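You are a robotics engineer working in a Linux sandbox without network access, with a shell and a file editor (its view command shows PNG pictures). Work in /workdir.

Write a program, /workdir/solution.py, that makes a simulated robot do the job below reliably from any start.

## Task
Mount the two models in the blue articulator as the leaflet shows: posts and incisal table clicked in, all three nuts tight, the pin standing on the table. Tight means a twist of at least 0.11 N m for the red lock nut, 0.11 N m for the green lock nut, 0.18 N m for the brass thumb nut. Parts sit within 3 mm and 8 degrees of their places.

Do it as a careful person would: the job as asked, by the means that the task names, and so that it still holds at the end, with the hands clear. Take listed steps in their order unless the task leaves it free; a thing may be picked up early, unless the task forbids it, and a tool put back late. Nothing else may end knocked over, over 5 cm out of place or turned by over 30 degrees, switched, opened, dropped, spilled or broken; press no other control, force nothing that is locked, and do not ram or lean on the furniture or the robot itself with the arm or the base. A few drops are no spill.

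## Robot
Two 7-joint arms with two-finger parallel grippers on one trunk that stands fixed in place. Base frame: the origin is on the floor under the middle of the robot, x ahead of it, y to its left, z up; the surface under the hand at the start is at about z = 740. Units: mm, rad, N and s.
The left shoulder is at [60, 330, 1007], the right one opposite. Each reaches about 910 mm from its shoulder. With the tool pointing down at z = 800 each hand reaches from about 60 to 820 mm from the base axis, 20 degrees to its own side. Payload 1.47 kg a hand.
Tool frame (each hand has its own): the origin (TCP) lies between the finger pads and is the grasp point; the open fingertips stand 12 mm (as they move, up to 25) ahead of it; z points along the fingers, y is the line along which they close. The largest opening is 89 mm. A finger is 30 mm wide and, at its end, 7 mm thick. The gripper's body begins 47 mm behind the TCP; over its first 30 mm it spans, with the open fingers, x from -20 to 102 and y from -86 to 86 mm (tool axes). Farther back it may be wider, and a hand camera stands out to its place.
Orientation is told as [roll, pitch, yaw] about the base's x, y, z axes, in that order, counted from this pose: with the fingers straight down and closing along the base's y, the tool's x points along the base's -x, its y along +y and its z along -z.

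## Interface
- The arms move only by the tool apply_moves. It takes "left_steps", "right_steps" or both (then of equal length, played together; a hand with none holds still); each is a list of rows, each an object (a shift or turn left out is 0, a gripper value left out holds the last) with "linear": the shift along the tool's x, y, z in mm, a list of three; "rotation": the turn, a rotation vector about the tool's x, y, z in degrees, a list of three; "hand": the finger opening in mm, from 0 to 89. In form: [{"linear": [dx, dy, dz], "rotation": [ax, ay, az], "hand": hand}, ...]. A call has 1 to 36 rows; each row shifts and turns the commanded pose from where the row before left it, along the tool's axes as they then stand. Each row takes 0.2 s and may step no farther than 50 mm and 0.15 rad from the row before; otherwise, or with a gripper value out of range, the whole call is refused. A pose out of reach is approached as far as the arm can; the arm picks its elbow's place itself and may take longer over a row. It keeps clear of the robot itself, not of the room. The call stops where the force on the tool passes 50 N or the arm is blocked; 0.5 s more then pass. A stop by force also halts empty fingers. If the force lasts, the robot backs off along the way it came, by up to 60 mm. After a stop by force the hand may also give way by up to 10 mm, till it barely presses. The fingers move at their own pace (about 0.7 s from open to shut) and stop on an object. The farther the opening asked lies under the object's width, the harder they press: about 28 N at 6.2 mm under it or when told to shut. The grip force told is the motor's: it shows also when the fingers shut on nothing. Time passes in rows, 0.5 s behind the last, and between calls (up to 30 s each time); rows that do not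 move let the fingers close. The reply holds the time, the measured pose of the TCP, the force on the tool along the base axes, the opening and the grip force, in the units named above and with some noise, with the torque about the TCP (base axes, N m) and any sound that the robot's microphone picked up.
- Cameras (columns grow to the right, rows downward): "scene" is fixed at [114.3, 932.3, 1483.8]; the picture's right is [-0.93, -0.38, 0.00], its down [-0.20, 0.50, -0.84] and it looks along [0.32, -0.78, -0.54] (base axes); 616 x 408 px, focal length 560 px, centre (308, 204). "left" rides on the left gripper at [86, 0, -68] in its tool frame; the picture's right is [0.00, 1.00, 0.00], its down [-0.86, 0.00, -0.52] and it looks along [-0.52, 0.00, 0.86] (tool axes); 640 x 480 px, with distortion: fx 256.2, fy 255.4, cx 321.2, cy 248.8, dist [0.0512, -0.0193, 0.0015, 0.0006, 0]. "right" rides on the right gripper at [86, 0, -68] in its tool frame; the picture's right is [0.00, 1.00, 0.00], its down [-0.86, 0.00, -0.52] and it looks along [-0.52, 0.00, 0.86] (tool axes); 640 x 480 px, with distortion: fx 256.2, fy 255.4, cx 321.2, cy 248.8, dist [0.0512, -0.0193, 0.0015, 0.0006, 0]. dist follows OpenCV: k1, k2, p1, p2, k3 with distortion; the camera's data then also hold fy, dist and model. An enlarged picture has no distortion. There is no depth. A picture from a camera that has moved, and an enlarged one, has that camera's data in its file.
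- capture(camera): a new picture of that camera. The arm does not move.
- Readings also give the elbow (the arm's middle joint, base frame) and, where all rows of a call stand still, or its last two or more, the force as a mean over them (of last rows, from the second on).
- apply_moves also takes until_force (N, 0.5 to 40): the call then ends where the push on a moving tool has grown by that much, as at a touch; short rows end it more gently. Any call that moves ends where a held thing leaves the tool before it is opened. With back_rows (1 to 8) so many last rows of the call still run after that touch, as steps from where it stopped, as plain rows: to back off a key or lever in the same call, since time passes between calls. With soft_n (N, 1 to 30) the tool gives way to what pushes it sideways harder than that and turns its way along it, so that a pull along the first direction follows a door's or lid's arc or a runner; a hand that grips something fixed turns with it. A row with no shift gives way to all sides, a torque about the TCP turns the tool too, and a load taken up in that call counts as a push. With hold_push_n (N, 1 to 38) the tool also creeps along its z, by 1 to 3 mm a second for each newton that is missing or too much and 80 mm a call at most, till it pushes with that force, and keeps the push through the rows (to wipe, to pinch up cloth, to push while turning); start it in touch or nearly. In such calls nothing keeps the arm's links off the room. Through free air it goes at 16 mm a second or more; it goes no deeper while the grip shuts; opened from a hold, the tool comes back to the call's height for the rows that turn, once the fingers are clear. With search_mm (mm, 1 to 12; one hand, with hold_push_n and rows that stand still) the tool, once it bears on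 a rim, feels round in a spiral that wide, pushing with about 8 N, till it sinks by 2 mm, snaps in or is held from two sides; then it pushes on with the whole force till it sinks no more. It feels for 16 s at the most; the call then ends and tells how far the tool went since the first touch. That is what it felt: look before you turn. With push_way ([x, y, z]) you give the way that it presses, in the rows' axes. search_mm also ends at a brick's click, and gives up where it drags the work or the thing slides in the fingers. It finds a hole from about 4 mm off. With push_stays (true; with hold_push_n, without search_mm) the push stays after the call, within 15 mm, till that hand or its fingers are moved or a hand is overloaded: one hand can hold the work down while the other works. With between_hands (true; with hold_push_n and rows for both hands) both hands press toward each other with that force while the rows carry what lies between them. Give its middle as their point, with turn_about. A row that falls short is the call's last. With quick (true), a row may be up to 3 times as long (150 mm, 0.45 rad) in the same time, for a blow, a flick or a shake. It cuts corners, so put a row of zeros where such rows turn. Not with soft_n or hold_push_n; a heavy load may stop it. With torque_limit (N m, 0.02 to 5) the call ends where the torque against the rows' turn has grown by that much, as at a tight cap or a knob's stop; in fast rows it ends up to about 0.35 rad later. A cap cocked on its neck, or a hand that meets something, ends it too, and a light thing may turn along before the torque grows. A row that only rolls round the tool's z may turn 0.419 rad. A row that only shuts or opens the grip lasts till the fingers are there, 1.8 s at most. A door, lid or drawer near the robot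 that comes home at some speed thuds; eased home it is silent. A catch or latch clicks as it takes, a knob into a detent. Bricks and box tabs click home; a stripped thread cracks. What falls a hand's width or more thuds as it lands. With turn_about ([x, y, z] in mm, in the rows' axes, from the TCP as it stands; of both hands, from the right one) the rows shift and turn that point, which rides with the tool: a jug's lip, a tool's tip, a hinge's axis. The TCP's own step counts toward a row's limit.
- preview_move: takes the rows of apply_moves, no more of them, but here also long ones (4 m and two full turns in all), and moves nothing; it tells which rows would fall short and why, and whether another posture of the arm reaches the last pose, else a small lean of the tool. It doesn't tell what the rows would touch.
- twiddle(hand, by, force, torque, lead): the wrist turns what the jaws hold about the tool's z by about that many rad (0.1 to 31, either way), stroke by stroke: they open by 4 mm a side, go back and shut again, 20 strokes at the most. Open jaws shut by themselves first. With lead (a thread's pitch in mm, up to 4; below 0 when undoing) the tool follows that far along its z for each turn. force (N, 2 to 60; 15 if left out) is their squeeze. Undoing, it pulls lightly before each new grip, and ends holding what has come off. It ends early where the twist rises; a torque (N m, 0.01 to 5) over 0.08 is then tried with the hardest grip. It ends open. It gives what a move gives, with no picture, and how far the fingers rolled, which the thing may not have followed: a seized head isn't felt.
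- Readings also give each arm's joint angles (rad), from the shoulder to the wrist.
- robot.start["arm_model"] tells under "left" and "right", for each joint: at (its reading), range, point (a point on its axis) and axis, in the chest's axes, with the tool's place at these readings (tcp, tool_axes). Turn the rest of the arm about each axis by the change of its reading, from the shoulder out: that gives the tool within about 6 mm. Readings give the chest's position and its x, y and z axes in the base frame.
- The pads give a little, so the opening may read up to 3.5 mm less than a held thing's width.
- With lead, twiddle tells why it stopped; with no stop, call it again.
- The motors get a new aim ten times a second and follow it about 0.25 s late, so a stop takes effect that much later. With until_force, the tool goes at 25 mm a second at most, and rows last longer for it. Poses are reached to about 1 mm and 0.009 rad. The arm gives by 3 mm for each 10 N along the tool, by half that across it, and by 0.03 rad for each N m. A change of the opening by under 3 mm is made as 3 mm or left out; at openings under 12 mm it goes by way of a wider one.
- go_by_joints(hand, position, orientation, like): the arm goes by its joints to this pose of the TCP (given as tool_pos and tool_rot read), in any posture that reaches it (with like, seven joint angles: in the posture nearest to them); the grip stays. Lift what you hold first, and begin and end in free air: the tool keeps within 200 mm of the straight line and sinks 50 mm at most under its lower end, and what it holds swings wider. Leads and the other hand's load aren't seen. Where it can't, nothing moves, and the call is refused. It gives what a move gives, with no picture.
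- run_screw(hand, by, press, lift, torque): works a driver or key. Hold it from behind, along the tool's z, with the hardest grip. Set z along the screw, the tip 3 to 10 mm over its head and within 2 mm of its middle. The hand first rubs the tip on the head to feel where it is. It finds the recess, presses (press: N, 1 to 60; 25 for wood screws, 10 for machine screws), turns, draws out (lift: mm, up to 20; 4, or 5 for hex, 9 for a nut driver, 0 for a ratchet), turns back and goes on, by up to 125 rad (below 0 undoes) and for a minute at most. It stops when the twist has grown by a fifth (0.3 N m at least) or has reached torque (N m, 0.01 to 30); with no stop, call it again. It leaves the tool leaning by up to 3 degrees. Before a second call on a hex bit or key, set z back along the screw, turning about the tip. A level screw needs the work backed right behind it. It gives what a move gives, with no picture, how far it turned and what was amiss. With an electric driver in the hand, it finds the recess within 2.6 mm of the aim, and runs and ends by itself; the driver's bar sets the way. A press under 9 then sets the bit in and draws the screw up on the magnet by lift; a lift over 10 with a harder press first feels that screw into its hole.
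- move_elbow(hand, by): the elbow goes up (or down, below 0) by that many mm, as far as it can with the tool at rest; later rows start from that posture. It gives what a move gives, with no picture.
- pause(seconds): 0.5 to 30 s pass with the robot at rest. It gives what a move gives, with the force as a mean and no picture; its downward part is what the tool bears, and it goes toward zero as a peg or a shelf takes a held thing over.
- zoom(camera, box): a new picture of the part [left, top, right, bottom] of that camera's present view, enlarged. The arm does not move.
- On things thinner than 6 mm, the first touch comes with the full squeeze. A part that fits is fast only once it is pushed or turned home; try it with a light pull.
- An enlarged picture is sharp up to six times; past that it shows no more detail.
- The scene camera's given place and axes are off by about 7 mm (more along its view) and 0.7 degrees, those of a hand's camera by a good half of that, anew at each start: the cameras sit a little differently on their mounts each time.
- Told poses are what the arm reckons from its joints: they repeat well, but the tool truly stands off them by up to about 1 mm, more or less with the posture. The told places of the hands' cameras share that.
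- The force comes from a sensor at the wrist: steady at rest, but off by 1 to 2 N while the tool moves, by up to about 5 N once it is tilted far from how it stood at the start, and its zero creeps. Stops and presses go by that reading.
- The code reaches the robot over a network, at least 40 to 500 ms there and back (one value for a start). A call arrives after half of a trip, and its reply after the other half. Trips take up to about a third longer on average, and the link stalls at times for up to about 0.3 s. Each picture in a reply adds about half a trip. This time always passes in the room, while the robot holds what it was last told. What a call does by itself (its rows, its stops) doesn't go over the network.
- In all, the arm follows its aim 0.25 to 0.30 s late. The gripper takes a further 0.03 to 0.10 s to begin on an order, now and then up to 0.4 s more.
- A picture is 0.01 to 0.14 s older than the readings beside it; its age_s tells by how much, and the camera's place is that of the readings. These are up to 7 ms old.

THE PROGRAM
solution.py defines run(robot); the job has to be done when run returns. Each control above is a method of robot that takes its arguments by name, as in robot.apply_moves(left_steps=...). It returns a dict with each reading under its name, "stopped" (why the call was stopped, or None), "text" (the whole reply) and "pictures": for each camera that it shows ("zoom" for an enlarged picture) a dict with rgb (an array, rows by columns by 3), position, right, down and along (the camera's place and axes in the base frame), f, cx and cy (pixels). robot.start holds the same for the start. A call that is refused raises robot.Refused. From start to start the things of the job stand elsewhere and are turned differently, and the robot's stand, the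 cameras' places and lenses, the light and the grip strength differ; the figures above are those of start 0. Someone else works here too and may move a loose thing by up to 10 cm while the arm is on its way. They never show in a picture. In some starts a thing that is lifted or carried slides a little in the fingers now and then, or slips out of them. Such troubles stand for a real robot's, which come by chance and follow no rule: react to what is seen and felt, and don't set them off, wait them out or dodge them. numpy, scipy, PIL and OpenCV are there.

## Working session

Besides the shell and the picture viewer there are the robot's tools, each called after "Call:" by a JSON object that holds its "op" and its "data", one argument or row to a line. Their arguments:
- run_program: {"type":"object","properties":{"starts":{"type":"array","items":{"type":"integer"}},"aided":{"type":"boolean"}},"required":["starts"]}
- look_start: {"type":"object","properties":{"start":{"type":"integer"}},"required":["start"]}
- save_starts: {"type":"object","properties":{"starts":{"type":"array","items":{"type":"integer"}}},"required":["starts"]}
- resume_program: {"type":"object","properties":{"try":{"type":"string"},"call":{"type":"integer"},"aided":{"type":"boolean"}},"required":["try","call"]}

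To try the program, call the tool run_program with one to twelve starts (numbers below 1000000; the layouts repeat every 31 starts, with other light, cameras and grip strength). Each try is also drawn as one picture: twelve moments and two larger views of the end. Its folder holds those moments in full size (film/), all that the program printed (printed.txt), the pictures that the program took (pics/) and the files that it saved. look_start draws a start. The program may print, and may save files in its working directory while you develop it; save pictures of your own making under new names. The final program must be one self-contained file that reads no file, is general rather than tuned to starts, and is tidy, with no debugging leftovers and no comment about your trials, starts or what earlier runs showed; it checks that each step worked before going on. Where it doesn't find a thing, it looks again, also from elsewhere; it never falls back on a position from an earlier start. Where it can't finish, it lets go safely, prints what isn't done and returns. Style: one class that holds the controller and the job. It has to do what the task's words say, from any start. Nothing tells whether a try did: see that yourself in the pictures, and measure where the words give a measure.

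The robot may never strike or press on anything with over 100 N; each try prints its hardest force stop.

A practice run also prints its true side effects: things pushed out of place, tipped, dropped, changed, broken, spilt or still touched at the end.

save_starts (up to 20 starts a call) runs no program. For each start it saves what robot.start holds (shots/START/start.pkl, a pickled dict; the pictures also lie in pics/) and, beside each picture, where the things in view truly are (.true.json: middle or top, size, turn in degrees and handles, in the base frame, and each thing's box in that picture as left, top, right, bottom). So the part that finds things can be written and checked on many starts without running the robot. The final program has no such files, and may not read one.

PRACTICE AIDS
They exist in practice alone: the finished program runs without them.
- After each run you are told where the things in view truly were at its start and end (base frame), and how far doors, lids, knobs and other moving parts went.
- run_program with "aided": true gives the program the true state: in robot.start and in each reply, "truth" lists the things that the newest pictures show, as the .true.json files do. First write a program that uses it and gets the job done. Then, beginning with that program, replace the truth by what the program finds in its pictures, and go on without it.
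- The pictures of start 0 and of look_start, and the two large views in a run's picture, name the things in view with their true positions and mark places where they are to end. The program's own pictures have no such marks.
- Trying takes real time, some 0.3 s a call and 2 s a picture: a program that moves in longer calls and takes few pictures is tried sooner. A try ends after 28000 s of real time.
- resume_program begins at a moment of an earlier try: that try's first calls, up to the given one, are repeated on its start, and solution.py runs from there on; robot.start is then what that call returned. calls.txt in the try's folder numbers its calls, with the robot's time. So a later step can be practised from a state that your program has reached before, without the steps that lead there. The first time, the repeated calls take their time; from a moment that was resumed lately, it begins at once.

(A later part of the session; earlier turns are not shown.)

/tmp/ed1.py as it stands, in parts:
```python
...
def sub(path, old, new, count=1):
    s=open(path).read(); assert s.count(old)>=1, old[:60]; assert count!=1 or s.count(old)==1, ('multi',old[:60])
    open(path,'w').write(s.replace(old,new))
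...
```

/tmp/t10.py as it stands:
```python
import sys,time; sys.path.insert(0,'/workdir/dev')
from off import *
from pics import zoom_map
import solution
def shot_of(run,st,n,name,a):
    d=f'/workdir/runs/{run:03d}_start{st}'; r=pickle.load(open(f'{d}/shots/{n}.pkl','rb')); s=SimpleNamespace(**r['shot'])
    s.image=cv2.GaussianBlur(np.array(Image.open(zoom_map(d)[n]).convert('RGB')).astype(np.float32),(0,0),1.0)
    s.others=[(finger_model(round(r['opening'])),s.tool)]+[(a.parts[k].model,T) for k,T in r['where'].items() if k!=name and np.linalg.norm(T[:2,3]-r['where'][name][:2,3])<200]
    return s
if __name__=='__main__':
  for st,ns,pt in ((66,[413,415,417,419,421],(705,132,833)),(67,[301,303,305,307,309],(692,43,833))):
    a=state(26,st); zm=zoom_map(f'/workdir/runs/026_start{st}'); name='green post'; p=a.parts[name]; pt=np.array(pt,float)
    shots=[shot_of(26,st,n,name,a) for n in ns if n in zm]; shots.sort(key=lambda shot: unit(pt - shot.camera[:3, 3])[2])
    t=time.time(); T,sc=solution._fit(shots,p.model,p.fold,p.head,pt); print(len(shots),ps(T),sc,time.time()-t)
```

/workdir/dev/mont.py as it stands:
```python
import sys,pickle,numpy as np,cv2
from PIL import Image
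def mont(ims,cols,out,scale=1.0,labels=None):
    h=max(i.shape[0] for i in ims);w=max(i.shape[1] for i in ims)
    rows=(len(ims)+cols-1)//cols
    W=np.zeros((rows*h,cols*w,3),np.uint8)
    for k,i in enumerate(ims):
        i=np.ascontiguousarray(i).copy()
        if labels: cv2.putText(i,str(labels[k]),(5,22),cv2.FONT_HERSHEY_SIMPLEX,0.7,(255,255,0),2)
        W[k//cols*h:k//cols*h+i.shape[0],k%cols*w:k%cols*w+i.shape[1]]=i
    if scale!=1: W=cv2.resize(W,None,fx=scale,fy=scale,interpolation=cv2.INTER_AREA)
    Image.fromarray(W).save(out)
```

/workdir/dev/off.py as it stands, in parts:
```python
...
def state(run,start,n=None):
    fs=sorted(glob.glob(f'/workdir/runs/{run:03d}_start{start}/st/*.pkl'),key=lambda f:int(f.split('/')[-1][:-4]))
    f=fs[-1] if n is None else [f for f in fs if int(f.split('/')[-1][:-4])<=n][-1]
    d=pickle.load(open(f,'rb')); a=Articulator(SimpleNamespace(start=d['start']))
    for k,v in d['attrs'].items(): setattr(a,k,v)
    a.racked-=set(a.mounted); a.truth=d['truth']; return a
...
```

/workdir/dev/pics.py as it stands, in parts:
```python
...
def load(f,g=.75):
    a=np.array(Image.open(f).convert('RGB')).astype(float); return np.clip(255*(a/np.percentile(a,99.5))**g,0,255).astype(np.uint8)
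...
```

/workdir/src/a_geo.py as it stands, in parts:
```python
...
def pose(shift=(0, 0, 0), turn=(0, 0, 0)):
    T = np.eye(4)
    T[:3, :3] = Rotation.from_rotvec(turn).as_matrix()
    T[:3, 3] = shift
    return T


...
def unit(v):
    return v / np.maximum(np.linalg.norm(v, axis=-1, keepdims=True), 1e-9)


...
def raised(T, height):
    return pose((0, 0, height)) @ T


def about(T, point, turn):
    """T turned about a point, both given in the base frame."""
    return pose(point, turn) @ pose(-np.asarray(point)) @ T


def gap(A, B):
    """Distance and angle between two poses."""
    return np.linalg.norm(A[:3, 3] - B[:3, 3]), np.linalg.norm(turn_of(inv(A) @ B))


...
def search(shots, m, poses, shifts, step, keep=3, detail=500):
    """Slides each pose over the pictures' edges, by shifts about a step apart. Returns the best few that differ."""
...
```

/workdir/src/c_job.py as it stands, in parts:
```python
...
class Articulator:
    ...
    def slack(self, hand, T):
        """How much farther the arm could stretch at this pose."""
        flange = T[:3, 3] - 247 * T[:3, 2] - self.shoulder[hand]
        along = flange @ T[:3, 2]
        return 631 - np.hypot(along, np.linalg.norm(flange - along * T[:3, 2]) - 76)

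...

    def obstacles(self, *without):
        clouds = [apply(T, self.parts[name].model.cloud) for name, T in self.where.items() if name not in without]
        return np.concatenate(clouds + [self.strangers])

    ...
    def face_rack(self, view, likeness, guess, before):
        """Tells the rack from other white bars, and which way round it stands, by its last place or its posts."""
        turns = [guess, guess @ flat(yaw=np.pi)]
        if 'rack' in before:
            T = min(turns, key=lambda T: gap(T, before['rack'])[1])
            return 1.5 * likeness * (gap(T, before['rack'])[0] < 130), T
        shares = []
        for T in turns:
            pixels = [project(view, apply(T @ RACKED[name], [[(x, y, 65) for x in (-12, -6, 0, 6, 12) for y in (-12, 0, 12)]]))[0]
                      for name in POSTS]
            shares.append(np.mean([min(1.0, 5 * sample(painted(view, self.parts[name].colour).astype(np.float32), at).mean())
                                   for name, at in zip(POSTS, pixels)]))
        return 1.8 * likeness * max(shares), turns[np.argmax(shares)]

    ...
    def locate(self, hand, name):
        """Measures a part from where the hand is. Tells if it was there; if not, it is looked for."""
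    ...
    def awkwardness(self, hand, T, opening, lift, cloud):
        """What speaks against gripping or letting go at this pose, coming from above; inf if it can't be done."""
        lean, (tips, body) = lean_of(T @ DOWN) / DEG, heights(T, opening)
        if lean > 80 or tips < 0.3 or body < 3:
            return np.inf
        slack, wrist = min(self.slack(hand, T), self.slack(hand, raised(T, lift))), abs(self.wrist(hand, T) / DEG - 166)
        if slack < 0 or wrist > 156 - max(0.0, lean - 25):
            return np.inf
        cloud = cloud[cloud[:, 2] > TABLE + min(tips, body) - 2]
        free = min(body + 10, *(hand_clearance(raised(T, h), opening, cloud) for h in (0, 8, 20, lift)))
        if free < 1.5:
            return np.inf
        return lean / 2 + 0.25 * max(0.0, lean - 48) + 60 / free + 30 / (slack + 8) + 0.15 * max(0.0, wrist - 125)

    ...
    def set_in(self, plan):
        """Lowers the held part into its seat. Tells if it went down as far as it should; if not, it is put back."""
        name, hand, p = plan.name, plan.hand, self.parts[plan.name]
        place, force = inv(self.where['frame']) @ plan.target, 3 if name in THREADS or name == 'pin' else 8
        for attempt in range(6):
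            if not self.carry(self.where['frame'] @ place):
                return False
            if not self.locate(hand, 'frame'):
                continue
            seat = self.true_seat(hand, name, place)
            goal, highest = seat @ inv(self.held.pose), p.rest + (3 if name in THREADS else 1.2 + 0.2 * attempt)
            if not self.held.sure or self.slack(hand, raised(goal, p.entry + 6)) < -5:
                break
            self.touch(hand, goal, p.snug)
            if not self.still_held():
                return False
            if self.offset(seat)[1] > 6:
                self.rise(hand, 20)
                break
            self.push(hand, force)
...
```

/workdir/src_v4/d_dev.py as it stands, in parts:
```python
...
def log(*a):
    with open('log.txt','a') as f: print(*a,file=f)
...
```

```bash
cd /workdir; grep -n "PICK green post" -A40 runs/038_start107/log.txt | cut -c1-230 | head -80; echo; grep -E "#(27[6-9]|28[0-9]|29[0-9]) " runs/038_start107/all.txt | cut -c1-260
```

```text
145:PICK green post left lean 16 hand lean 16 turn 270 cost 33
146-  #282 measure green post 0.78 [711.1 284.6 746.6] rpy[  0.1  -0.2 -98.2] d=[-0.6  1.5  0.2] err[ 0.  -0.7  0.6] 1
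147-!! held green post 0.34 14mm 9deg
148-  #293 held green post 0.34 change [ -1.8 -10.    9.9] rpy[-8.8  1.6 -1.9] w=14.9 err[-8.2 -8.8 39.4] -4 tilt 13
149-  #294 measure frame 0.61 [621.7 -35.1 740.3] rpy[  0.1   0.1 -73.5] d=[ 1.  -1.   0.3] err[-0.5 -1.9  0.8] 0
150-!! put back green post
151-  PUT DOWN [427.3  61.6 740. ] rpy[   0.    0. -120.] lean 0 hand lean 25
152-!! held green post 0.36 0mm 0deg
153-  #297 held green post 0.36 change [ 0.1 -0.2 -0.1] rpy[-0.2 -0.1  0. ] w=14.9 err[-16.9   4.   36.8] -5 tilt 19
154-   #299 t=520.7 l  until_force=7 [426.7, 62.3, 838.0] F [0.0, 0.1, 1.5] w 14.9 | stopped in row 7 (left hand): TOUCH; 
155-  approach 0.0,0.2 0.5,-0.6
156-  touch [ 0.5 -0.6 37.2] 0.3
157-==== hunt green post: call 303 t=527.4
158-   #308 t=537.6 l move_elbow by=150 [443.3, 73.9, 933.4] F [-0.1, -0.5, 0.5] w 88.3 | left hand out of reach, approached as far as the arm can: row 1 [ 1.5  0.1 -1.   2.1  0.3  1.1 -1.9]
159-   #327 t=578.7 l move_elbow by=150 [353.2, 96.6, 855.3] F [-0.5, -0.6, 0.8] w 88.3 | left hand out of reach, approached as far as the arm can: row 1 [ 0.2 -0.3  0.4  2.8  1.3  0.5 -1.9]
160-   #331 t=588.1 l move_elbow by=150 [321.9, 14.8, 873.5] F [0.5, -0.5, 0.7] w 88.3 | left hand out of reach, approached as far as the arm can: row 1 [ 0.5 -0.2  0.5  2.6 -0.4  0.6  1.3]
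161-  #330 any way 5 shots 0.37 [446.3  20.5 746.2] rpy[-37.6 -88.8  45. ] from [376.  15. 747.]
162-  #341 any way 5 shots 0.12 [607.3 436.5 793.4] rpy[-114.7   26.5 -135.4] from [653. 391. 771.]
163-!! hunt green post False lean 0
164-  hunted [427.7  60.9 777.2] rpy[  -0.1   -0.1 -120.2]  err[30.5 42.3 77.2] -166 tilt 90 real 176
165-==== hunt green post: call 343 t=639.3
166-  #367 any way 5 shots 0.54 [446.6  19.6 747. ] rpy[-47.2 -89.7  54. ] from [376.  15. 747.]
167-!! hunt green post True lean 90
168-  hunted [446.6  19.6 747. ] rpy[-47.2 -89.7  54. ]  err[-0.4  0.1  0.1] -39 tilt 90 real 103
169-!! set_in failed green post
170-==== green post: call 369 t=726.2
171-!! aside green post
172:PICK green post right lean 54 hand lean 36 turn 180 cost 73
173-  #371 measure green post 0.63 [446.4  19.8 745.4] rpy[ 74.1 -88.6 -67.3] d=[-1.6  0.3  0.2] err[-0.7  0.3 -1.2] -39 tilt 90
174-  PUT DOWN [407.3 -21.6 740. ] rpy[  0.   0. -60.] lean 0 hand lean 54
175-   #377 t=769.3 r move_elbow by=150 [373.6, 13.3, 808.2] F [0.8, 0.6, 0.5] w 25.9 | right hand out of reach, approached as far as the arm can: row 1 [ 0.1  0.2  0.8  2.4 -1.5  0.6  2.1]
176-  #379 held green post 0.60 change [-1.7 -1.1  0. ] rpy[-0.3  0.9 -0.8] w=25.9 err[-0.4  0.2  0.6] -1 tilt 1
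177-  approach 0.2,0.3 -0.4,0.0 -0.1,-0.1
178-   #383 t=783.0 r  until_force=4 [421.5, -39.3, 813.9] F [-1.1, -2.4, 3.6] w 25.9 | stopped in row 10 (right hand): TOUCH; 
179-  touch [-0.2  0.1  0.2] 0.2
180-==== green post: call 387 t=789.3
181:PICK green post right lean 0 hand lean 0 turn 270 cost 9
182-   #388 t=791.0 r move_elbow by=150 [422.2, -38.3, 883.9] F [-1.1, -2.5, 2.8] w 88.8 | right hand out of reach, approached as far as the arm can: row 1 [-0.   0.3  0.4  2.1  0.9  1.2  0.8]
183-  #390 measure green post 0.70 [409.1 -23.  740.4] rpy[  0.    0.  -59.8] d=[2.3 0.8 0.4] err[-0.2 -0.4  0.4] -1
184-  #397 held green post 0.61 change [ 0.8 -0.1 -3.5] rpy[-0.   0.2 -0.2] w=14.0 err[-0.1 -0.4 -0.3] -1
185-  #398 measure frame 0.80 [622.4 -34.  739.6] rpy[ -0.    0.1 -74.2] d=[-0.8  0.9 -0.4] err[ 0.1 -0.8  0.1] -0
186-  approach 0.2,-0.6 -0.2,-0.5 -0.1,0.3
187-   #402 t=817.3 r  until_force=5 [684.0, -63.8, 820.3] F [-0.2, 0.1, 0.6] w 14.0 | stopped in row 21 (right hand): TOUCH; 
188-  touch [0.4 0.4 1.3] 0.3
189-  offset [0.1 0.3 1.3] rpy[-0.2 -0.3  0.1] F[-0.2  0.1  0.6] bias -0.4
190-   #403 t=820.0 r  hold_push_n=7.6 soft_n=1 [684.3, -63.9, 820.2] F [-1.4, -0.6, 7.4] w 14.0 | 
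191-  offset [0.  0.6 1.2] rpy[-0.2 -0.1  0.1] F[-1.4 -0.6  7.4] bias -0.4
192-  approach 0.4,0.3 0.5,0.9 0.2,-0.3 0.2,-0.1
193-   #414 t=839.4 r  until_force=5 [683.9, -64.1, 852.1] F [0.0, 0.0, 0.8] w 8.1 | stopped in row 16 (right hand): TOUCH; 
194-  touch [0.9 0.6 1.5] 0.3
195-  top felt green post [ 1.  -0.3 -1.5] rpy[0.1 0.1 0.3]
196-   #415 t=842.0 r  hold_push_n=11.9 soft_n=2 [684.5, -63.6, 851.6] F [-1.5, -0.8, 11.9] w 8.1 | 
197-   #416 t=844.6 r  hold_push_n=21.9 soft_n=2 [684.9, -63.5, 851.4] F [-2.1, -0.3, 21.4] w 8.1 | 
198-   #417 t=847.3 r  hold_push_n=30.9 soft_n=2 [683.3, -64.0, 850.4] F [-2.9, -0.8, 30.8] w 8.4 | heard: snap
199-   #418 t=849.9 r  hold_push_n=1.0 soft_n=2 [679.1, -65.9, 851.4] F [-0.9, -0.5, 2.2] w 8.1 | 
200-  #422 measure frame 0.79 [622.3 -34.  739.9] rpy[  0.   -0.1 -74.1] d=[-0.1 -0.1 -0.1] err[ 0.  -0.7  0.4] -0
201-  #423 measure frame 0.78 [622.3 -33.9 740. ] rpy[  0.   -0.1 -74.1] d=[-0.1  0.  -0. ] err[ 0.  -0.6  0.5] -0
202-  #424 measure green post 0.81 [683.3 -64.7 744.8] rpy[  0.1  -0.1 -74.3] d=[0.3 0.2 0.8] err[ 0.2 -0.8  0.8] -0
203-==== red post: call 424 t=854.5
204-PICK red post left lean 0 hand lean 0 turn 270 cost 16
205-  #429 measure red post 0.07 [707.7 232.9 746.4] rpy[  0.1   0.3 -98. ] d=[-0.9  5.5 -0. ] err[ -7.4 140.3   0.4] 29
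206-  #430 measure red post 0.07 [718.3 238.2 746.4] rpy[  0.    0.5 -97.6] d=[-7.7 15.3  0. ] err[  3.3 145.4   0.4] 29
207-!! survey ['rack']
208-==== hunt red post: call 456 t=913.0
209-   #457 t=915.2 l move_elbow by=150 [282.7, -61.8, 1020.6] F [0.5, -0.6, 0.9] w 88.3 | left hand out of reach, approached as far as the arm can: row 1 [ 0.4 -0.3  0.8  2.2 -0.2  1.   1.3]
210-  #480 any way 5 shots 0.51 [715.6  92.8 746.7] rpy[   0.2   -0.  -126.8] from [719.  92. 815.]
211-!! hunt red post True lean 0
212-  hunted [715.6  92.8 746.7] rpy[   0.2   -0.  -126.8]  err[-0.1 -0.9  0.7] 0 real 91
213-!! pick failed red post
214-==== red post: call 482 t=966.3
215-PICK red post left lean 0 hand lean 0 turn 270 cost 12
216-  #484 measure red post 0.70 [715.8  92.4 747. ] rpy[   0.4    0.1 -126.7] d=[0.2 0.5 0.3] err[ 0.  -1.3  1. ] 0
217-  #491 held red post 0.58 change [-0.1 -1.8  0. ] rpy[-1.3  0.1  0.2] w=14.0 err[-0.5 -0.8  1.8] 0 tilt 1
218-  #492 measure frame 0.68 [622.8 -34.9 740.8] rpy[  0.1  -0.1 -73.4] d=[1.1 0.2 0.8] err[ 0.6 -1.7  1.3] 1
219-  approach 0.3,0.5 0.1,-0.0 0.1,-0.1
220-   #496 t=1021.1 l  until_force=5 [659.7, 24.1, 833.6] F [0.0, -0.4, 0.9] w 14.0 | stopped in row 9 (left hand): TOUCH; 
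221-  touch [ 0.7  0.1 18. ] 0.3

   #276 t=484.5 r  [622.4, -34.6, 896.9] F [0.1, -0.1, 0.0] w 88.8 |  M [0.03, 0.03, 0.01] [ 0.2  0.7  0.4  1.3 -0.3  1.2  1.9]
   #279 t=490.3 r  [462.3, -530.3, 988.9] F [-0.2, -0.2, 0.1] w 88.8 |  M [0.05, -0.01, 0.01] [-0.6 -0.1  0.1  2.1  0.   1.2 -1.5]
   #280 t=491.5 r  [460.4, -529.7, 986.9] F [-0.1, -0.3, 0.1] w 88.8 |  M [0.07, 0.0, 0.01] [-0.6 -0.1  0.1  2.1  0.   1.2 -1.5]
   #281 t=494.6 l  [707.5, 284.4, 892.0] F [0.1, -0.4, 0.9] w 88.8 |  M [0.07, 0.05, 0.03] [ 0.3  0.5 -0.3  1.7  0.3  0.7 -0.2]
   #283 t=496.4 l  [707.1, 284.4, 891.7] F [0.1, -0.6, 1.0] w 25.9 |  M [0.1, 0.06, 0.03] [ 0.3  0.5 -0.3  1.7  0.3  0.7 -0.2]
   #284 t=497.6 l  [708.2, 285.5, 856.8] F [0.2, -0.1, 0.9] w 25.9 |  M [0.03, 0.05, 0.02] [ 0.3  0.6 -0.3  1.7  0.3  0.6 -0.3]
   #285 t=498.9 l  [708.3, 285.5, 857.1] F [0.2, -0.3, 0.9] w 25.9 |  M [0.05, 0.06, 0.02] [ 0.3  0.6 -0.3  1.7  0.3  0.6 -0.3]
   #286 t=501.3 l  until_force=6 [708.7, 285.1, 816.8] F [-0.1, -0.4, 0.7] w 25.9 |  M [0.07, 0.01, 0.03] [ 0.3  0.6 -0.3  1.7  0.3  0.5 -0.3]
   #287 t=502.7 l  [708.6, 285.6, 816.8] F [-0.1, -0.6, 0.7] w 14.0 |  M [0.07, 0.0, 0.03] [ 0.3  0.6 -0.3  1.7  0.3  0.5 -0.3]
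   #288 t=504.3 l  [708.6, 285.6, 856.8] F [0.2, -0.5, 0.2] w 14.0 |  M [0.07, 0.05, 0.03] [ 0.3  0.6 -0.3  1.7  0.3  0.6 -0.3]
   #289 t=508.3 l  [680.0, -64.3, 867.4] F [0.0, -0.4, 0.0] w 14.9 |  M [0.06, 0.03, 0.02] [ 0.8  1.  -0.4  1.   0.1  1.   0.9]
   #290 t=509.6 l  [680.1, -64.2, 867.7] F [0.0, -0.3, -0.1] w 14.9 |  M [0.05, 0.02, 0.03] [ 0.8  1.  -0.4  1.   0.1  1.   0.9]
   #295 t=516.0 l  [425.3, 63.2, 853.4] F [-0.1, -0.4, 0.4] w 14.9 |  M [0.09, 0.04, 0.04] [ 1.1 -0.  -0.5  2.6 -0.3  0.1  0.4]
   #296 t=517.2 l  [426.3, 63.0, 856.6] F [0.0, -0.4, 0.2] w 14.9 |  M [0.09, 0.04, 0.03] [ 1.1 -0.1 -0.5  2.6 -0.3  0.1  0.4]
   #298 t=518.6 l  [426.2, 63.1, 856.5] F [-0.2, -0.4, 0.1] w 14.9 |  M [0.08, 0.01, 0.04] [ 1.1 -0.1 -0.5  2.6 -0.3  0.1  0.4]
   #299 t=520.7 l  until_force=7 [426.7, 62.3, 838.0] F [0.0, 0.1, 1.5] w 14.9 | stopped in row 7 (left hand): TOUCH;  M [0.1, 0.01, 0.04] [ 1.1  0.  -0.5  2.7 -0.2  0.   0.3]
```

```bash
cd /workdir; cat dev/pics.py; cat dev/off.py; cat /tmp/ed1.py; cat /tmp/t20.py; cat /tmp/t21.py; ls runs/038_start107
```

```text
import sys,glob,os,numpy as np
sys.path.insert(0,'/workdir/dev')
from mont import mont
from PIL import Image
def zoom_map(run):
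    calls=[l.split() for l in open(run+'/calls.txt') if l.strip() and l.split()[0].isdigit()]
    ns=[int(c[0]) for c in calls if c[3]=='zoom']
    if os.path.isdir(run+'/shots'): ns=sorted(int(f[:-4]) for f in os.listdir(run+'/shots'))
    fs=sorted(glob.glob(run+'/pics/*_zoom.png'),key=lambda f:int(os.path.basename(f).split('_')[0]))
    return dict(zip(ns[len(ns)-len(fs):],fs))
def load(f,g=.75):
    a=np.array(Image.open(f).convert('RGB')).astype(float); return np.clip(255*(a/np.percentile(a,99.5))**g,0,255).astype(np.uint8)
if __name__=='__main__':
    a=sys.argv[1].split("."); run=glob.glob("/workdir/runs/%03d_start%s"%(int(a[0]),a[1] if len(a)>1 else "*"))[0]; ns=sys.argv[2:]; zm=zoom_map(run); ims=[]
    for n in ns:
        if n.startswith('o'): ims.append(np.array(Image.open(glob.glob(run+'/ov/%04d_*'%int(n[1:]))[0])))
        else: ims.append(load(zm[int(n)]))
    cols=1 if len(ims)==1 else 2 if len(ims)<=4 else 3 if len(ims)<=9 else 4
    mont(ims,cols,'/tmp/m.png',min(1,1400/640/cols),ns)
import sys,pickle,glob
sys.path.insert(0,'/workdir'); sys.path.insert(0,'/workdir/dev')
from solution import *
from PIL import Image
def state(run,start,n=None):
    fs=sorted(glob.glob(f'/workdir/runs/{run:03d}_start{start}/st/*.pkl'),key=lambda f:int(f.split('/')[-1][:-4]))
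    f=fs[-1] if n is None else [f for f in fs if int(f.split('/')[-1][:-4])<=n][-1]
    d=pickle.load(open(f,'rb')); a=Articulator(SimpleNamespace(start=d['start']))
    for k,v in d['attrs'].items(): setattr(a,k,v)
    a.racked-=set(a.mounted); a.truth=d['truth']; return a
def topview(a,extra=(),out='/tmp/m.png'):
    im=np.full((730,1200,3),255,np.uint8)
    def dots(P,c):
        for x,y,z in P[np.argsort(P[:,2])]: cv2.circle(im,(int(540-y),int(1000-x)),2,c or (255,int(max(0,220-3*(z-740))),0),-1)
    dots(a.strangers,None)
    for n,T in a.where.items(): dots(apply(T,a.parts[n].model.cloud),(0,0,200))
    for P in extra: dots(P,(0,160,0))
    Image.fromarray(im[100:,100:1100]).save(out)
import re
def sub(path, old, new, count=1):
    s=open(path).read(); assert s.count(old)>=1, old[:60]; assert count!=1 or s.count(old)==1, ('multi',old[:60])
    open(path,'w').write(s.replace(old,new))
def method(path, name, new):
    s=open(path).read(); m=re.search(r'\n    def %s\(.*?(?=\n\n    def |\n\n    # ---|\Z)'%name, s, re.S); assert m, name
    open(path,'w').write(s[:m.start()]+('\n'+new.strip('\n') if new else '')+('\n' if m.end()==len(s) else '')+(s[m.end():] if new else s[m.end()+1:]))
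exec(open('/tmp/t10.py').read().split("if __name__")[0])
import re,os
par=int(sys.argv[1]); names=sys.argv[2:]; k=0; rng=np.random.default_rng(par); A=None; out=[]
for d in sorted(glob.glob('/workdir/runs/022*')+glob.glob('/workdir/runs/029*')+glob.glob('/workdir/runs/03[0-368]*')):
    run,st=int(d.split('/')[-1][:3]),int(d.split('start')[1]); zm=None; prev=0
    for n in sorted(int(f[:-4]) for f in os.listdir(d+'/shots')):
        r=pickle.load(open(f'{d}/shots/{n}.pkl','rb'))
        if 'name' not in r:
            fs=glob.glob(f'{d}/ov/{n:04d}_held_*'); r['name']=fs and r['held'] and r['held']['name']
        if not r['held'] or r['held']['name']!=r['name'] or r['name'] not in names: continue
        first=n-prev>1; prev=n
        if not first: continue
        k+=1
        if k%2!=par: continue
        name=r['name']; t=[t for q,t in r['truth'].items() if q in TRUE and TRUE[q][0]==name][0]
        A=A or state(38,93); a=A; zm=zm or zoom_map(d); s=SimpleNamespace(**r['shot'])
        if n not in zm: continue
        s.image=cv2.GaussianBlur(np.array(Image.open(zm[n]).convert('RGB')).astype(np.float32),(0,0),1.0); s.others=[(finger_model(round(r['opening'])),s.tool)]
        a.held=SimpleNamespace(**r['held']); a.reading[s.hand+'_grip_width']=r['opening']; p=a.parts[name]; g=s.tool@a.held.pose
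        if not hasattr(a.held,'hold') or not hasattr(a.held.hold,'depth'): continue
        e=lambda T: np.linalg.norm(apply(T,TRUE[t['name']][1])-t['centre'])
        skews=range(-8,9,2) if p.tall else (0,); t0=time.time(); row=dict(id=f'{run}.{st}.{n}',name=name,g=e(g),lean=lean_of(a.held.pose@DOWN)/DEG)
        pads=apply(s.tool,(0,0,fingertip(r['opening'])-a.held.hold.depth/2))
        for tag,guess in (('a',g),('b',pose(s.tool[:3,[0,2]]@rng.uniform(-8,8,2))@about(g,pads,s.tool[:3,1]*rng.uniform(-12,12)*DEG))):
            near=a.fit_held(s,guess,6,12,3,skews); far=a.fit_held(s,a.fit_held(s,guess,21,27,6)[1],5,12,3,skews)
            row[tag]=[(f[0],f[2],e(f[1])) for f in (near,far)]
        row['t']=time.time()-t0; out.append(row)
pickle.dump(out,open(f'/tmp/held{par}.pkl','wb'))
import pickle,numpy as np
R=pickle.load(open('/tmp/held0.pkl','rb'))+pickle.load(open('/tmp/held1.pkl','rb')); print(len(R),np.mean([r['t'] for r in R])/2)
for tag in 'ab':
    bad=0
    for r in sorted(R,key=lambda r:r['id']):
        n,f=r[tag]; c=f if f[0]>1.1*n[0] else n
        if c[2]>2.5 or c[1]<0.42: bad+=1; print(tag,r['id'],r['name'],f"lean {r['lean']:.0f} guess {r['g']:.1f} near",np.round(n,2),'far',np.round(f,2))
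    print(tag,'bad',bad)
all.txt
calls.txt
film
film.png
log.txt
ov
pics
printed.txt
shots
solution.py
st
```

```bash
cd /workdir; export OMP_NUM_THREADS=1; python3 dev/pics.py 38.107 282 o293 294 429; python3 - <<'E'
import pickle
for n in (282,293,294,297,429):
    r=pickle.load(open(f'/workdir/runs/038_start107/shots/{n}.pkl','rb'))
    print(n,{k:(v['centre'],v['yaw'],v.get('tilt')) for k,v in r['truth'].items() if k in('post rack','green post','red post','incisal pin')})
E
```

```text
282 {'incisal pin': ([697.0, 188.0, 789.0], -99.0, 2), 'red post': ([707.0, 233.0, 793.0], -99.0, 0), 'green post': ([714.0, 285.0, 793.0], -99.0, 0), 'post rack': ([704.0, 234.0, 752.0], -99.0, 0)}
293 {'incisal pin': ([687.0, 52.0, 789.0], -128.0, 5), 'red post': ([718.0, 92.0, 793.0], -127.0, 0), 'green post': ([691.0, -55.0, 814.0], -72.0, 13), 'post rack': ([716.0, 93.0, 752.0], -127.0, 0)}
294 {'incisal pin': ([687.0, 52.0, 789.0], -128.0, 5), 'red post': ([718.0, 92.0, 793.0], -127.0, 0), 'green post': ([691.0, -55.0, 814.0], -72.0, 13), 'post rack': ([716.0, 93.0, 752.0], -127.0, 0)}
297 {'incisal pin': ([687.0, 52.0, 789.0], -128.0, 5), 'red post': ([718.0, 92.0, 793.0], -127.0, 0), 'green post': ([447.0, 56.0, 806.0], -115.0, 19), 'post rack': ([716.0, 93.0, 752.0], -127.0, 0)}
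429 {'incisal pin': ([687.0, 52.0, 789.0], -128.0, 5), 'red post': ([718.0, 92.0, 793.0], -127.0, 0), 'green post': ([686.0, -63.0, 791.0], -74.0, 0), 'post rack': ([716.0, 93.0, 752.0], -127.0, 0)}
```

View /tmp/m.png

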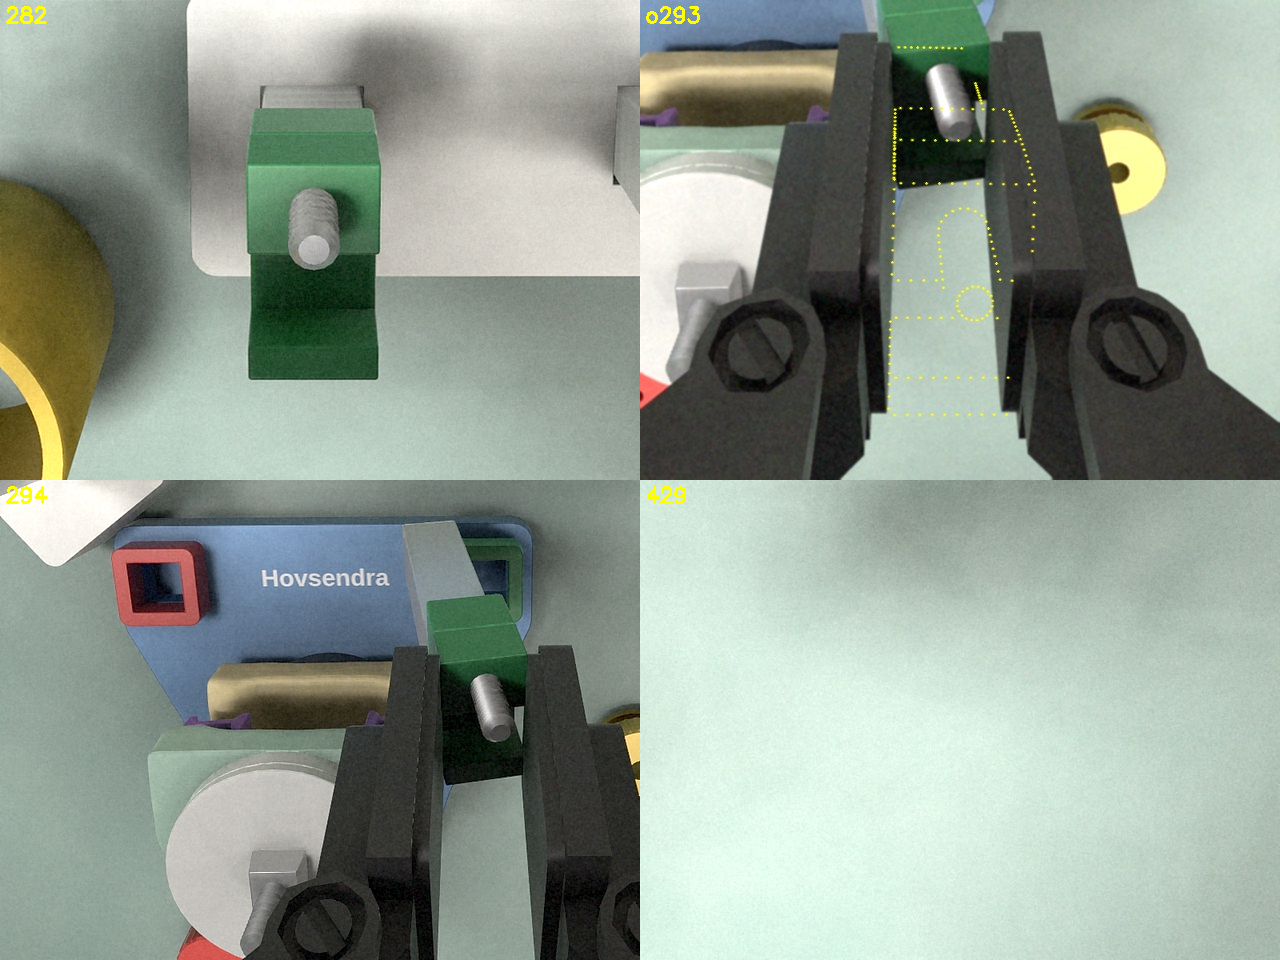

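```bash
cd /workdir; python3 - <<'E'
import re,glob,numpy as np
for d in sorted(glob.glob('runs/02[0-2]*')+glob.glob('runs/029*')+glob.glob('runs/038*')):
    L=open(d+'/log.txt').read().split('\n')
    for l in L:
        m=re.search(r'#(\d+) held (.*?) (\d\.\d\d) change \[(.*?)\] rpy\[(.*?)\] w=(\S+)(.*)',l)
        if m:
            c=np.array(m[4].split(),float); r=np.array(m[5].split(),float)
            if np.linalg.norm(c)>3.5 or np.abs(r).max()>5: print(d[5:],m[1],m[2],m[3],c,r,m[7])
E
for d in runs/038*; do echo $d $(grep -c "hunt " $d/log.txt) $(tail -1 $d/printed.txt | cut -c1-250); done
```

```text
021_start14 158 lower model 0.52 [-0.1 -0.3 -1.2] [ 6.7 -0.1  0.2]  err[-0.2 -0.1 -0.2] 0 tilt 6
021_start14 319 red post 0.28 [ 1.   2.  -5.5] [-3.8 -1.4  0.4]  err[-2.7 -0.2 12.9] 0 tilt 15
021_start14 340 red post 0.34 [ 1.1  3.8 -5.7] [-2.5 -0.4  0.6]  err[3.4 0.1 3.1] 1 tilt 12
021_start14 350 red post 0.76 [ -1.9 -11.    0.5] [-10.3   1.7   0.3]  err[0.9 0.2 1.2] 1 tilt 10
021_start3 340 upper arm 0.73 [-0.3  5.3 -2.6] [-1.3  0.2 -0.3]  err[-0.7 -0.5 -0.4] -0 tilt 1
022_start40 216 white plate 0.66 [ 1.1  4.4 -1. ] [ 0.8  0.5 -2.7]  err[-0.5  0.1 -0.5] 1 tilt 1
029_start62 440 red post 0.70 [1.6 5.2 0.6] [ 3.2  2.1 -1.4]  err[ 0.1 -1.   0.7] -0 tilt 4
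029_start70 108 black plate 0.74 [0.  0.  0.2] [-1.  -1.4 -7.3]  err[-1.2  0.2 -0.9] -1 tilt 2
029_start70 328 green post 0.61 [-1.  -3.9 -0.1] [-2.3 -0.2  0.6]  err[0.1 0.8 0.4] 168 tilt 93
029_start71 738 green nut 0.53 [ 2.2 -2.  -1.1] [-2.5 -5.3  0.1]  err[ 0.7 -1.4 -0.9] tilt 180
029_start71 948 green nut 0.51 [ 2.6 -0.9 -1.2] [-3.3 -6.1  0.2]  err[ 0.8 -1.7 -0.5] tilt 180
029_start75 72 black plate 0.65 [-1.  -0.9 -0.2] [-0.3 -1.   6.5]  err[ 0.4 -1.2  0.1] -1
038_start100 496 pin 0.69 [ 5.  -7.8  6.4] [-7.2 -5.3  0.4]  err[-1.2 -2.6  7. ] tilt 1
038_start100 512 pin 0.81 [-5.6  8.2 -5.1] [7.4 4.9 0.2]  err[-0.4 -0.3  0. ] tilt 9
038_start107 115 incisal table 0.89 [-1.  -2.5 -4.3] [-5.   0.3 -0.2]  err[-0.5 -1.  -1.4] -0 tilt 3
038_start107 293 green post 0.34 [ -1.8 -10.    9.9] [-8.8  1.6 -1.9]  err[-8.2 -8.8 39.4] -4 tilt 13
038_start107 397 green post 0.61 [ 0.8 -0.1 -3.5] [-0.   0.2 -0.2]  err[-0.1 -0.4 -0.3] -1
038_start95 587 pin 0.81 [-0.1  1.  -3.4] [ 1.3 -0.5 -0. ]  err[ 0.2 -0.7 -0.5] tilt 1
038_start96 352 upper arm 0.73 [ 0.4  3.9 -0.2] [ 0.1 -0.1 -0.5]  err[-0.1  0.3 -0.1] -0 tilt 1
038_start96 521 pin 0.68 [  8.7 -13.6  13. ] [-14.1  -9.    1.3]  err[-4.4  0.4 12.7] tilt 1
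038_start96 554 pin 0.43 [-8.6 14.9 -9.7] [15.1  8.7  0.9]  err[-23.    1.1 -39.7] tilt 103
038_start96 579 pin 0.52 [-4.9  8.7  1.1] [6.  3.4 0.1]  err[-28.9   1.3 -33.9] tilt 93
runs/038_start100 0 t=1385.9 real=2377 calls=527; #496 held pin 0.69 11mm 9deg; #512 held pin 0.81 11mm 9deg
runs/038_start103 0 t=1164.9 real=1771 calls=464; #213 aside white plate; #372 aside green nut
runs/038_start104 0 t=1354.9 real=2438 calls=539; #448 aside brass nut
runs/038_start105 0 t=1458.2 real=2451 calls=535;
runs/038_start106 0 t=1600.9 real=2693 calls=571; #154 aside bite record; #226 aside white plate; #400 pick failed green nut; #403 survey ['green nut']; #408 pick failed green nut
runs/038_start107 14 t=2447.9 real=3773 calls=976; #67 shift [-50. -20.] []; #104 aside incisal table; #115 held incisal table 0.89 5mm 5deg; #213 aside upper model; #293 held green post 0.34 14mm 9deg; #294 put back green post; #297 held green post 0.36 0mm 0deg; #343 h
runs/038_start108 0 t=1594.8 real=2764 calls=563; #68 shift [-50. 30.] []; #277 search green post; #532 does not sit pin
runs/038_start93 0 t=1514.5 real=2447 calls=507;
runs/038_start94 4 t=1530.3 real=2661 calls=560; #73 shift [-45. -10.] []; #192 aside upper model; #202 fly short 1 mm; #227 hunt upper model True lean 0; #305 hunt green post True lean 0; #305 set_in failed green post
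runs/038_start95 0 t=1551.3 real=2568 calls=605; #76 shift [-55. -30.] []; #201 aside upper model; #386 aside green nut
runs/038_start96 14 t=2580.1 real=3762 calls=1023; #67 shift [-45. 0.] []; #221 aside white plate; #511 pick failed pin; #521 held pin 0.68 21mm 17deg; #547 search pin; #554 held pin 0.43 20mm 17deg; #579 held pin 0.52 10mm 7deg; #599 put back pin; #639 hunt pin True
runs/038_start97 0 t=1491.9 real=2593 calls=564; #64 shift [-10. -10.] []; #394 aside red nut; #464 aside brass nut
```

```bash
cd /workdir; grep -n "put back pin" -A75 runs/038_start96/log.txt | cut -c1-250 | tail -68
```

```text
360-   #665 t=1704.9 r move_elbow by=150 [420.0, -124.5, 839.7] F [0.2, 0.0, 0.0] w 88.4 | right hand out of reach, approached as far as the arm can: row 1 [ 0.3 -0.  -0.1  2.7  1.7  0.8 -2.5]
361-  #690 any way 5 shots 0.51 [448.5 -39.6 742.5] rpy[ 86.3   2.6 -19.2] from [ 422. -113.  744.]
362-!! hunt pin True lean 86
363-  hunted [448.5 -39.6 742.5] rpy[ 86.3   2.6 -19.2]  err[ 0.5 -0.2  0.3] tilt 87 real 53
364-!! set_in failed pin
365-==== pin: call 693 t=1763.3
366-PICK pin right lean 37 hand lean 49 turn 285 cost 66
367-  #695 measure pin 0.65 [447.8 -39.8 741.3] rpy[ 85.1   2.6 -19.3] d=[-0.5 -1.3  0.3] err[-0.2 -0.3 -0.1] tilt 87
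368-   #701 t=1786.0 r move_elbow by=150 [420.2, -119.8, 809.5] F [0.2, 0.2, 0.3] w 14.0 | right hand out of reach, approached as far as the arm can: row 1 [-0.2  0.5  0.1  2.5 -1.5 -0.8  0. ]
369-   #702 t=1788.8 r  [578.7, -223.1, 914.0] F [-0.7, 0.0, 0.3] w 14.0 | right hand out of reach, approached as far as the arm can: row 10 (row 10: joint 6 at its end (1 is at the shoulder); short by 19.0 mm and 0.105 rad)
370-!! fly short 65 mm
371-   #703 t=1789.8 r move_elbow by=150 [578.6, -222.9, 913.9] F [-0.7, 0.1, 0.3] w 14.0 | right hand out of reach, approached as far as the arm can: row 1 [ 0.5  1.2 -0.7  0.5 -2.8 -1.6  1.9]
372-REFUSED go_by_joints it found no way there; nothing moved
373-   #707 t=1798.1 r  [566.1, -352.6, 960.7] F [-1.0, -0.1, -0.1] w 14.0 | right hand out of reach, approached as far as the arm can: row 7 (row 7: joint 6 at its end (1 is at the shoulder); short by 19.0 mm and 0.035 rad)
374-!! fly short 116 mm
375-  #708 held pin 0.89 change [ 1.5  1.1 -0.5] rpy[0.7 0.1 0. ] w=14.0 err[-0.6 -0.7 -1.1] tilt 15
376-  #709 measure frame 0.11 [ 673.8 -280.5  740. ] rpy[ -0.    0.  -96.1] d=[ 3.8 -5.9 -0. ] err[-7.7 -3.8  0.5] -4
377-  #710 measure frame 0.15 [ 682.2 -293.9  740. ] rpy[ -0.   -0.  -84.7] d=[16.8  3.   0. ] err[  0.7 -18.5   0.5] 7
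378-  #711 measure frame 0.14 [ 682.6 -297.2  740. ] rpy[  0.   -0.  -84.8] d=[20.1  3.5  0. ] err[  1.1 -21.7   0.5] 7
379-!! survey ['frame']
380-   #712 t=1801.1 r move_elbow by=150 [566.0, -353.1, 961.2] F [-0.9, 0.2, 0.2] w 14.0 | right hand out of reach, approached as far as the arm can: row 1 [ 0.3  1.  -0.6  0.7 -3.  -1.6  1.9]
381-REFUSED go_by_joints it found no way there; nothing moved
382-   #716 t=1809.3 r move_elbow by=150 [635.8, -293.7, 1019.9] F [-0.1, 0.1, 0.9] w 14.0 | right hand out of reach, approached as far as the arm can: row 1 [ 0.5  0.6 -0.8  1.2 -2.6 -1.   2.9]
383-REFUSED go_by_joints it found no way there; nothing moved
384-   #721 t=1818.9 r move_elbow by=150 [635.4, -294.1, 1019.6] F [0.1, -0.1, 0.6] w 14.0 | right hand out of reach, approached as far as the arm can: row 1 [ 0.5  0.6 -0.8  1.2 -2.6 -1.   2.9]
385-REFUSED go_by_joints it found no way there; nothing moved
386-   #725 t=1827.7 r move_elbow by=150 [375.5, -294.3, 1019.5] F [0.1, 0.4, 0.6] w 14.0 | right hand out of reach, approached as far as the arm can: row 1 [-0.3 -0.5  0.3  2.3 -3.  -0.8  3.1]
387-REFUSED go_by_joints it found no way there; nothing moved
388-REFUSED go_by_joints it found no way there; nothing moved
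389-   #738 t=1854.3 r move_elbow by=150 [460.2, -529.8, 986.0] F [-0.3, -0.1, 0.2] w 14.0 | right hand out of reach, approached as far as the arm can: row 1 [-0.4  0.4 -0.1  1.4 -3.1 -1.3  1.6]
390-   #740 t=1860.1 r move_elbow by=150 [496.7, -74.7, 1019.8] F [0.0, 0.3, 0.7] w 13.6 | right hand out of reach, approached as far as the arm can: row 1 [ 1.6  0.9 -1.7  1.6 -2.2 -1.2  3. ]
391-   #741 t=1863.2 r  [459.2, -528.2, 986.9] F [-0.8, -0.5, 0.1] w 0.0 | heard: thud, thud, thud / stopped in row 13 (right hand): the held thing left the tool; the commanded pose is now the measured one
392-!! fly short 2 mm
393-   #742 t=1868.2 r go_by_joints [460.3, -529.6, 987.0] F [-0.4, -0.1, 0.6] w 0.0 | heard: thud, thud, thud
394-!! survey ['frame']
395:!! put back pin
396-  PUT DOWN [441.1 -38.6 746.9] rpy[ 90.  15. -15.] lean 90 hand lean 53
397-==== hunt pin: call 781 t=1954.1
398-  #802 any way 5 shots 0.11 [ 290.5 -656.7  824.8] rpy[ 87.5   4.6 178.9] from [ 304. -580.  846.]
399-  #817 any way 5 shots 0.12 [ 687.  -642.6  747.4] rpy[  84.5   -0.5 -177.3] from [ 676. -579.  767.]
400-  #831 any way 5 shots 0.05 [ 310.8 -692.4  755.1] rpy[ 33.    8.2 146.4] from [ 342. -648.  814.]
401-!! hunt pin False lean 0
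402-  hunted [ 476.7 -501.1  740. ] rpy[  0.    0.  -48.7]  err[548.7 559.9 778. ] tilt 87 real 114
403-==== hunt pin: call 833 t=2074.9
404-  #855 any way 5 shots 0.10 [ 298.9 -106.3  775.4] rpy[48.7  5.6 -3.2] from [ 306. -171.  836.]
405-  #866 any way 5 shots 0.14 [ 298.1 -148.9  747.1] rpy[87.3  0.2 -1.9] from [ 310. -227.  768.]
406-  #877 any way 5 shots 0.04 [ 315.4 -252.6  788.5] rpy[40.9 -0.3 15. ] from [ 337. -312.  853.]
407-!! hunt pin False lean 0
408-  hunted [ 476.7 -501.1  740. ] rpy[  0.    0.  -48.7]  err[548.7 559.9 778. ] tilt 87 real 118
409-==== hunt pin: call 880 t=2197.9
410-  #902 any way 5 shots 0.19 [ 685.4 -617.6  750.4] rpy[ 90.1  -4.5 179.7] from [ 699. -532.  760.]
411-  #911 any way 5 shots 0.11 [ 890.2 -557.9  744.6] rpy[  59.1    4.6 -113.8] from [ 840. -517.  774.]
412-  #924 any way 5 shots 0.12 [ 606.3 -587.   767.2] rpy[ 100.1   -5.2 -176.5] from [ 614. -503.  754.]
413-!! hunt pin False lean 0
414-  hunted [ 476.7 -501.1  740. ] rpy[  0.    0.  -48.7]  err[548.7 559.9 778. ] tilt 87 real 113
415-==== hunt pin: call 926 t=2317.7
416-  #948 any way 5 shots 0.12 [298.3 157.3 757.3] rpy[45.5 -3.   4.7] from [306.  94. 830.]
417-  #960 any way 5 shots 0.06 [320.  -87.7 851.3] rpy[ 74.9   5.7 153.9] from [362. -26. 858.]
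418-  #971 any way 5 shots 0.13 [301.   10.6 770.3] rpy[ 100.3   -5.1 -178.5] from [313.  80. 771.]
419-!! hunt pin False lean 0
420-  hunted [ 476.7 -501.1  740. ] rpy[  0.    0.  -48.7]  err[548.7 559.9 778. ] tilt 87 real 119
421-==== hunt pin: call 973 t=2442.1
422-   #977 t=2458.5 l move_elbow by=150 [618.0, 5.6, 928.9] F [0.8, -0.6, -0.6] w 88.4 | left hand out of reach, approached as far as the arm can: row 1 [ 0.2  0.5  0.5  1.6 -0.5  0.9 -2.4]
423-  #992 any way 5 shots 0.33 [876.7  85.6 747.5] rpy[89.3 -0.3  0.6] from [876.   2. 737.]
424-  #1005 any way 5 shots 0.11 [846.8 198.7 747.6] rpy[43.4  0.3 63.5] from [880. 163. 792.]
425-  #1017 any way 5 shots 0.44 [ 727.4 -238.3  832.9] rpy[180.   -0.2 179.7] from [ 737. -251.  763.]
426-!! hunt pin True lean 180
427-  hunted [ 727.4 -238.3  832.9] rpy[180.   -0.2 179.7]  err[799.3 822.7 784.9] tilt 87 real 114
```

```bash
cd /workdir; export OMP_NUM_THREADS=1; cp -r src src_v5_pre; cat > /tmp/e40.py <<'E'
exec(open('/tmp/ed1.py').read())
P='/workdir/src/c_job.py'
sub(P,'''    def obstacles(self, *without):''','''    def bend(self, hand, T):
        """About the sine of the wrist's bend; to get below zero, the forearm tends to roll over."""
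        flange = T[:3, 3] - 247 * T[:3, 2] - self.shoulder[hand]
        span = np.clip(np.linalg.norm(flange), 100, 648)
        pitch = np.arcsin(-unit(flange)[2]) + np.arccos((span ** 2 + 351 ** 2 - 298 ** 2) / (2 * 351 * span)) + 0.22
        return -np.sin(pitch) * T[:3, 2] @ unit(flange * [1, 1, 0]) - np.cos(pitch) * T[2, 2]

    def obstacles(self, *without):''')
sub(P,'''        return lean / 2 + 0.25 * max(0.0, lean - 48) + 60 / free + 30 / (slack + 8) + 0.15 * max(0.0, wrist - 125)''',
'''        strain = 0.25 * max(0.0, lean - 48) + 0.15 * max(0.0, wrist - 125) + 60 * max(0.0, 0.1 - self.bend(hand, T))
        return lean / 2 + 60 / free + 30 / (slack + 8) + strain''')
sub(P,'''            return 1.5 * likeness * (gap(T, before['rack'])[0] < 130), T''','''            return 1.5 * likeness * (gap(T, before['rack'])[0] < 190), T''')
sub(P,'''            if not self.locate(hand, 'frame'):
                continue
            seat = self.true_seat''','''            if not self.held.sure:
                break
            if not self.locate(hand, 'frame'):
                continue
            seat = self.true_seat''')
sub(P,'''            if not self.held.sure or self.slack(hand, raised(goal, p.entry + 6)) < -5:''','''            if self.slack(hand, raised(goal, p.entry + 6)) < -5:''')
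open(P,'a').write('')
E
python3 /tmp/e40.py; ./build.sh dev/full.py; python3 - <<'E'
import sys,re; sys.path.insert(0,'/workdir/dev')
from off import *
for st in (96,107):
    a=state(38,st); am=a.robot.start['arm_model']; out=[]
    for l in open(f'/workdir/runs/038_start{st}/all.txt'):
        m=re.search(r't=\S+ ([lr]) .*\[([^\[]*)\]$',l.strip())
        if not m: continue
        h={'l':'left','r':'right'}[m[1]]; q=np.array(m[2].split(),float); A=am[h]
        if abs(q[2])>0.6 or abs(q[4])>0.6: continue
        T=np.eye(4)
        for k in range(7): T=T@about(np.eye(4),np.array(A['point'][k],float),np.array(A['axis'][k])*(q[k]-A['at'][k]))
        E=np.eye(4); E[:3,:3]=np.array(A['tool_axes']).T; E[:3,3]=A['tcp']
        T=pose(a.robot.start['chest position'])@T@E
        out.append((q[5],a.bend(h,T)))
    out=np.array(out)
    for lo in np.arange(-0.6,2,0.3):
        s=out[(out[:,0]>=lo-.01)&(out[:,0]<lo+.29)]
        if len(s): print(st,f'{lo:.1f}',len(s),np.sin(s[:,0]).mean().round(2),s[:,1].mean().round(2),(s[:,1]-np.sin(s[:,0])).std().round(2))
E
```

```text
96 0.0 7 0.14 0.3 0.01
96 0.3 33 0.37 0.52 0.04
96 0.6 123 0.67 0.75 0.06
96 0.9 191 0.85 0.91 0.05
96 1.2 163 0.95 0.98 0.03
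96 1.5 2 1.0 0.99 0.01
107 0.0 6 0.08 0.23 0.01
107 0.3 19 0.36 0.49 0.03
107 0.6 85 0.66 0.75 0.04
107 0.9 192 0.85 0.93 0.05
107 1.2 251 0.95 0.99 0.02
107 1.5 4 1.0 0.99 0.01
```

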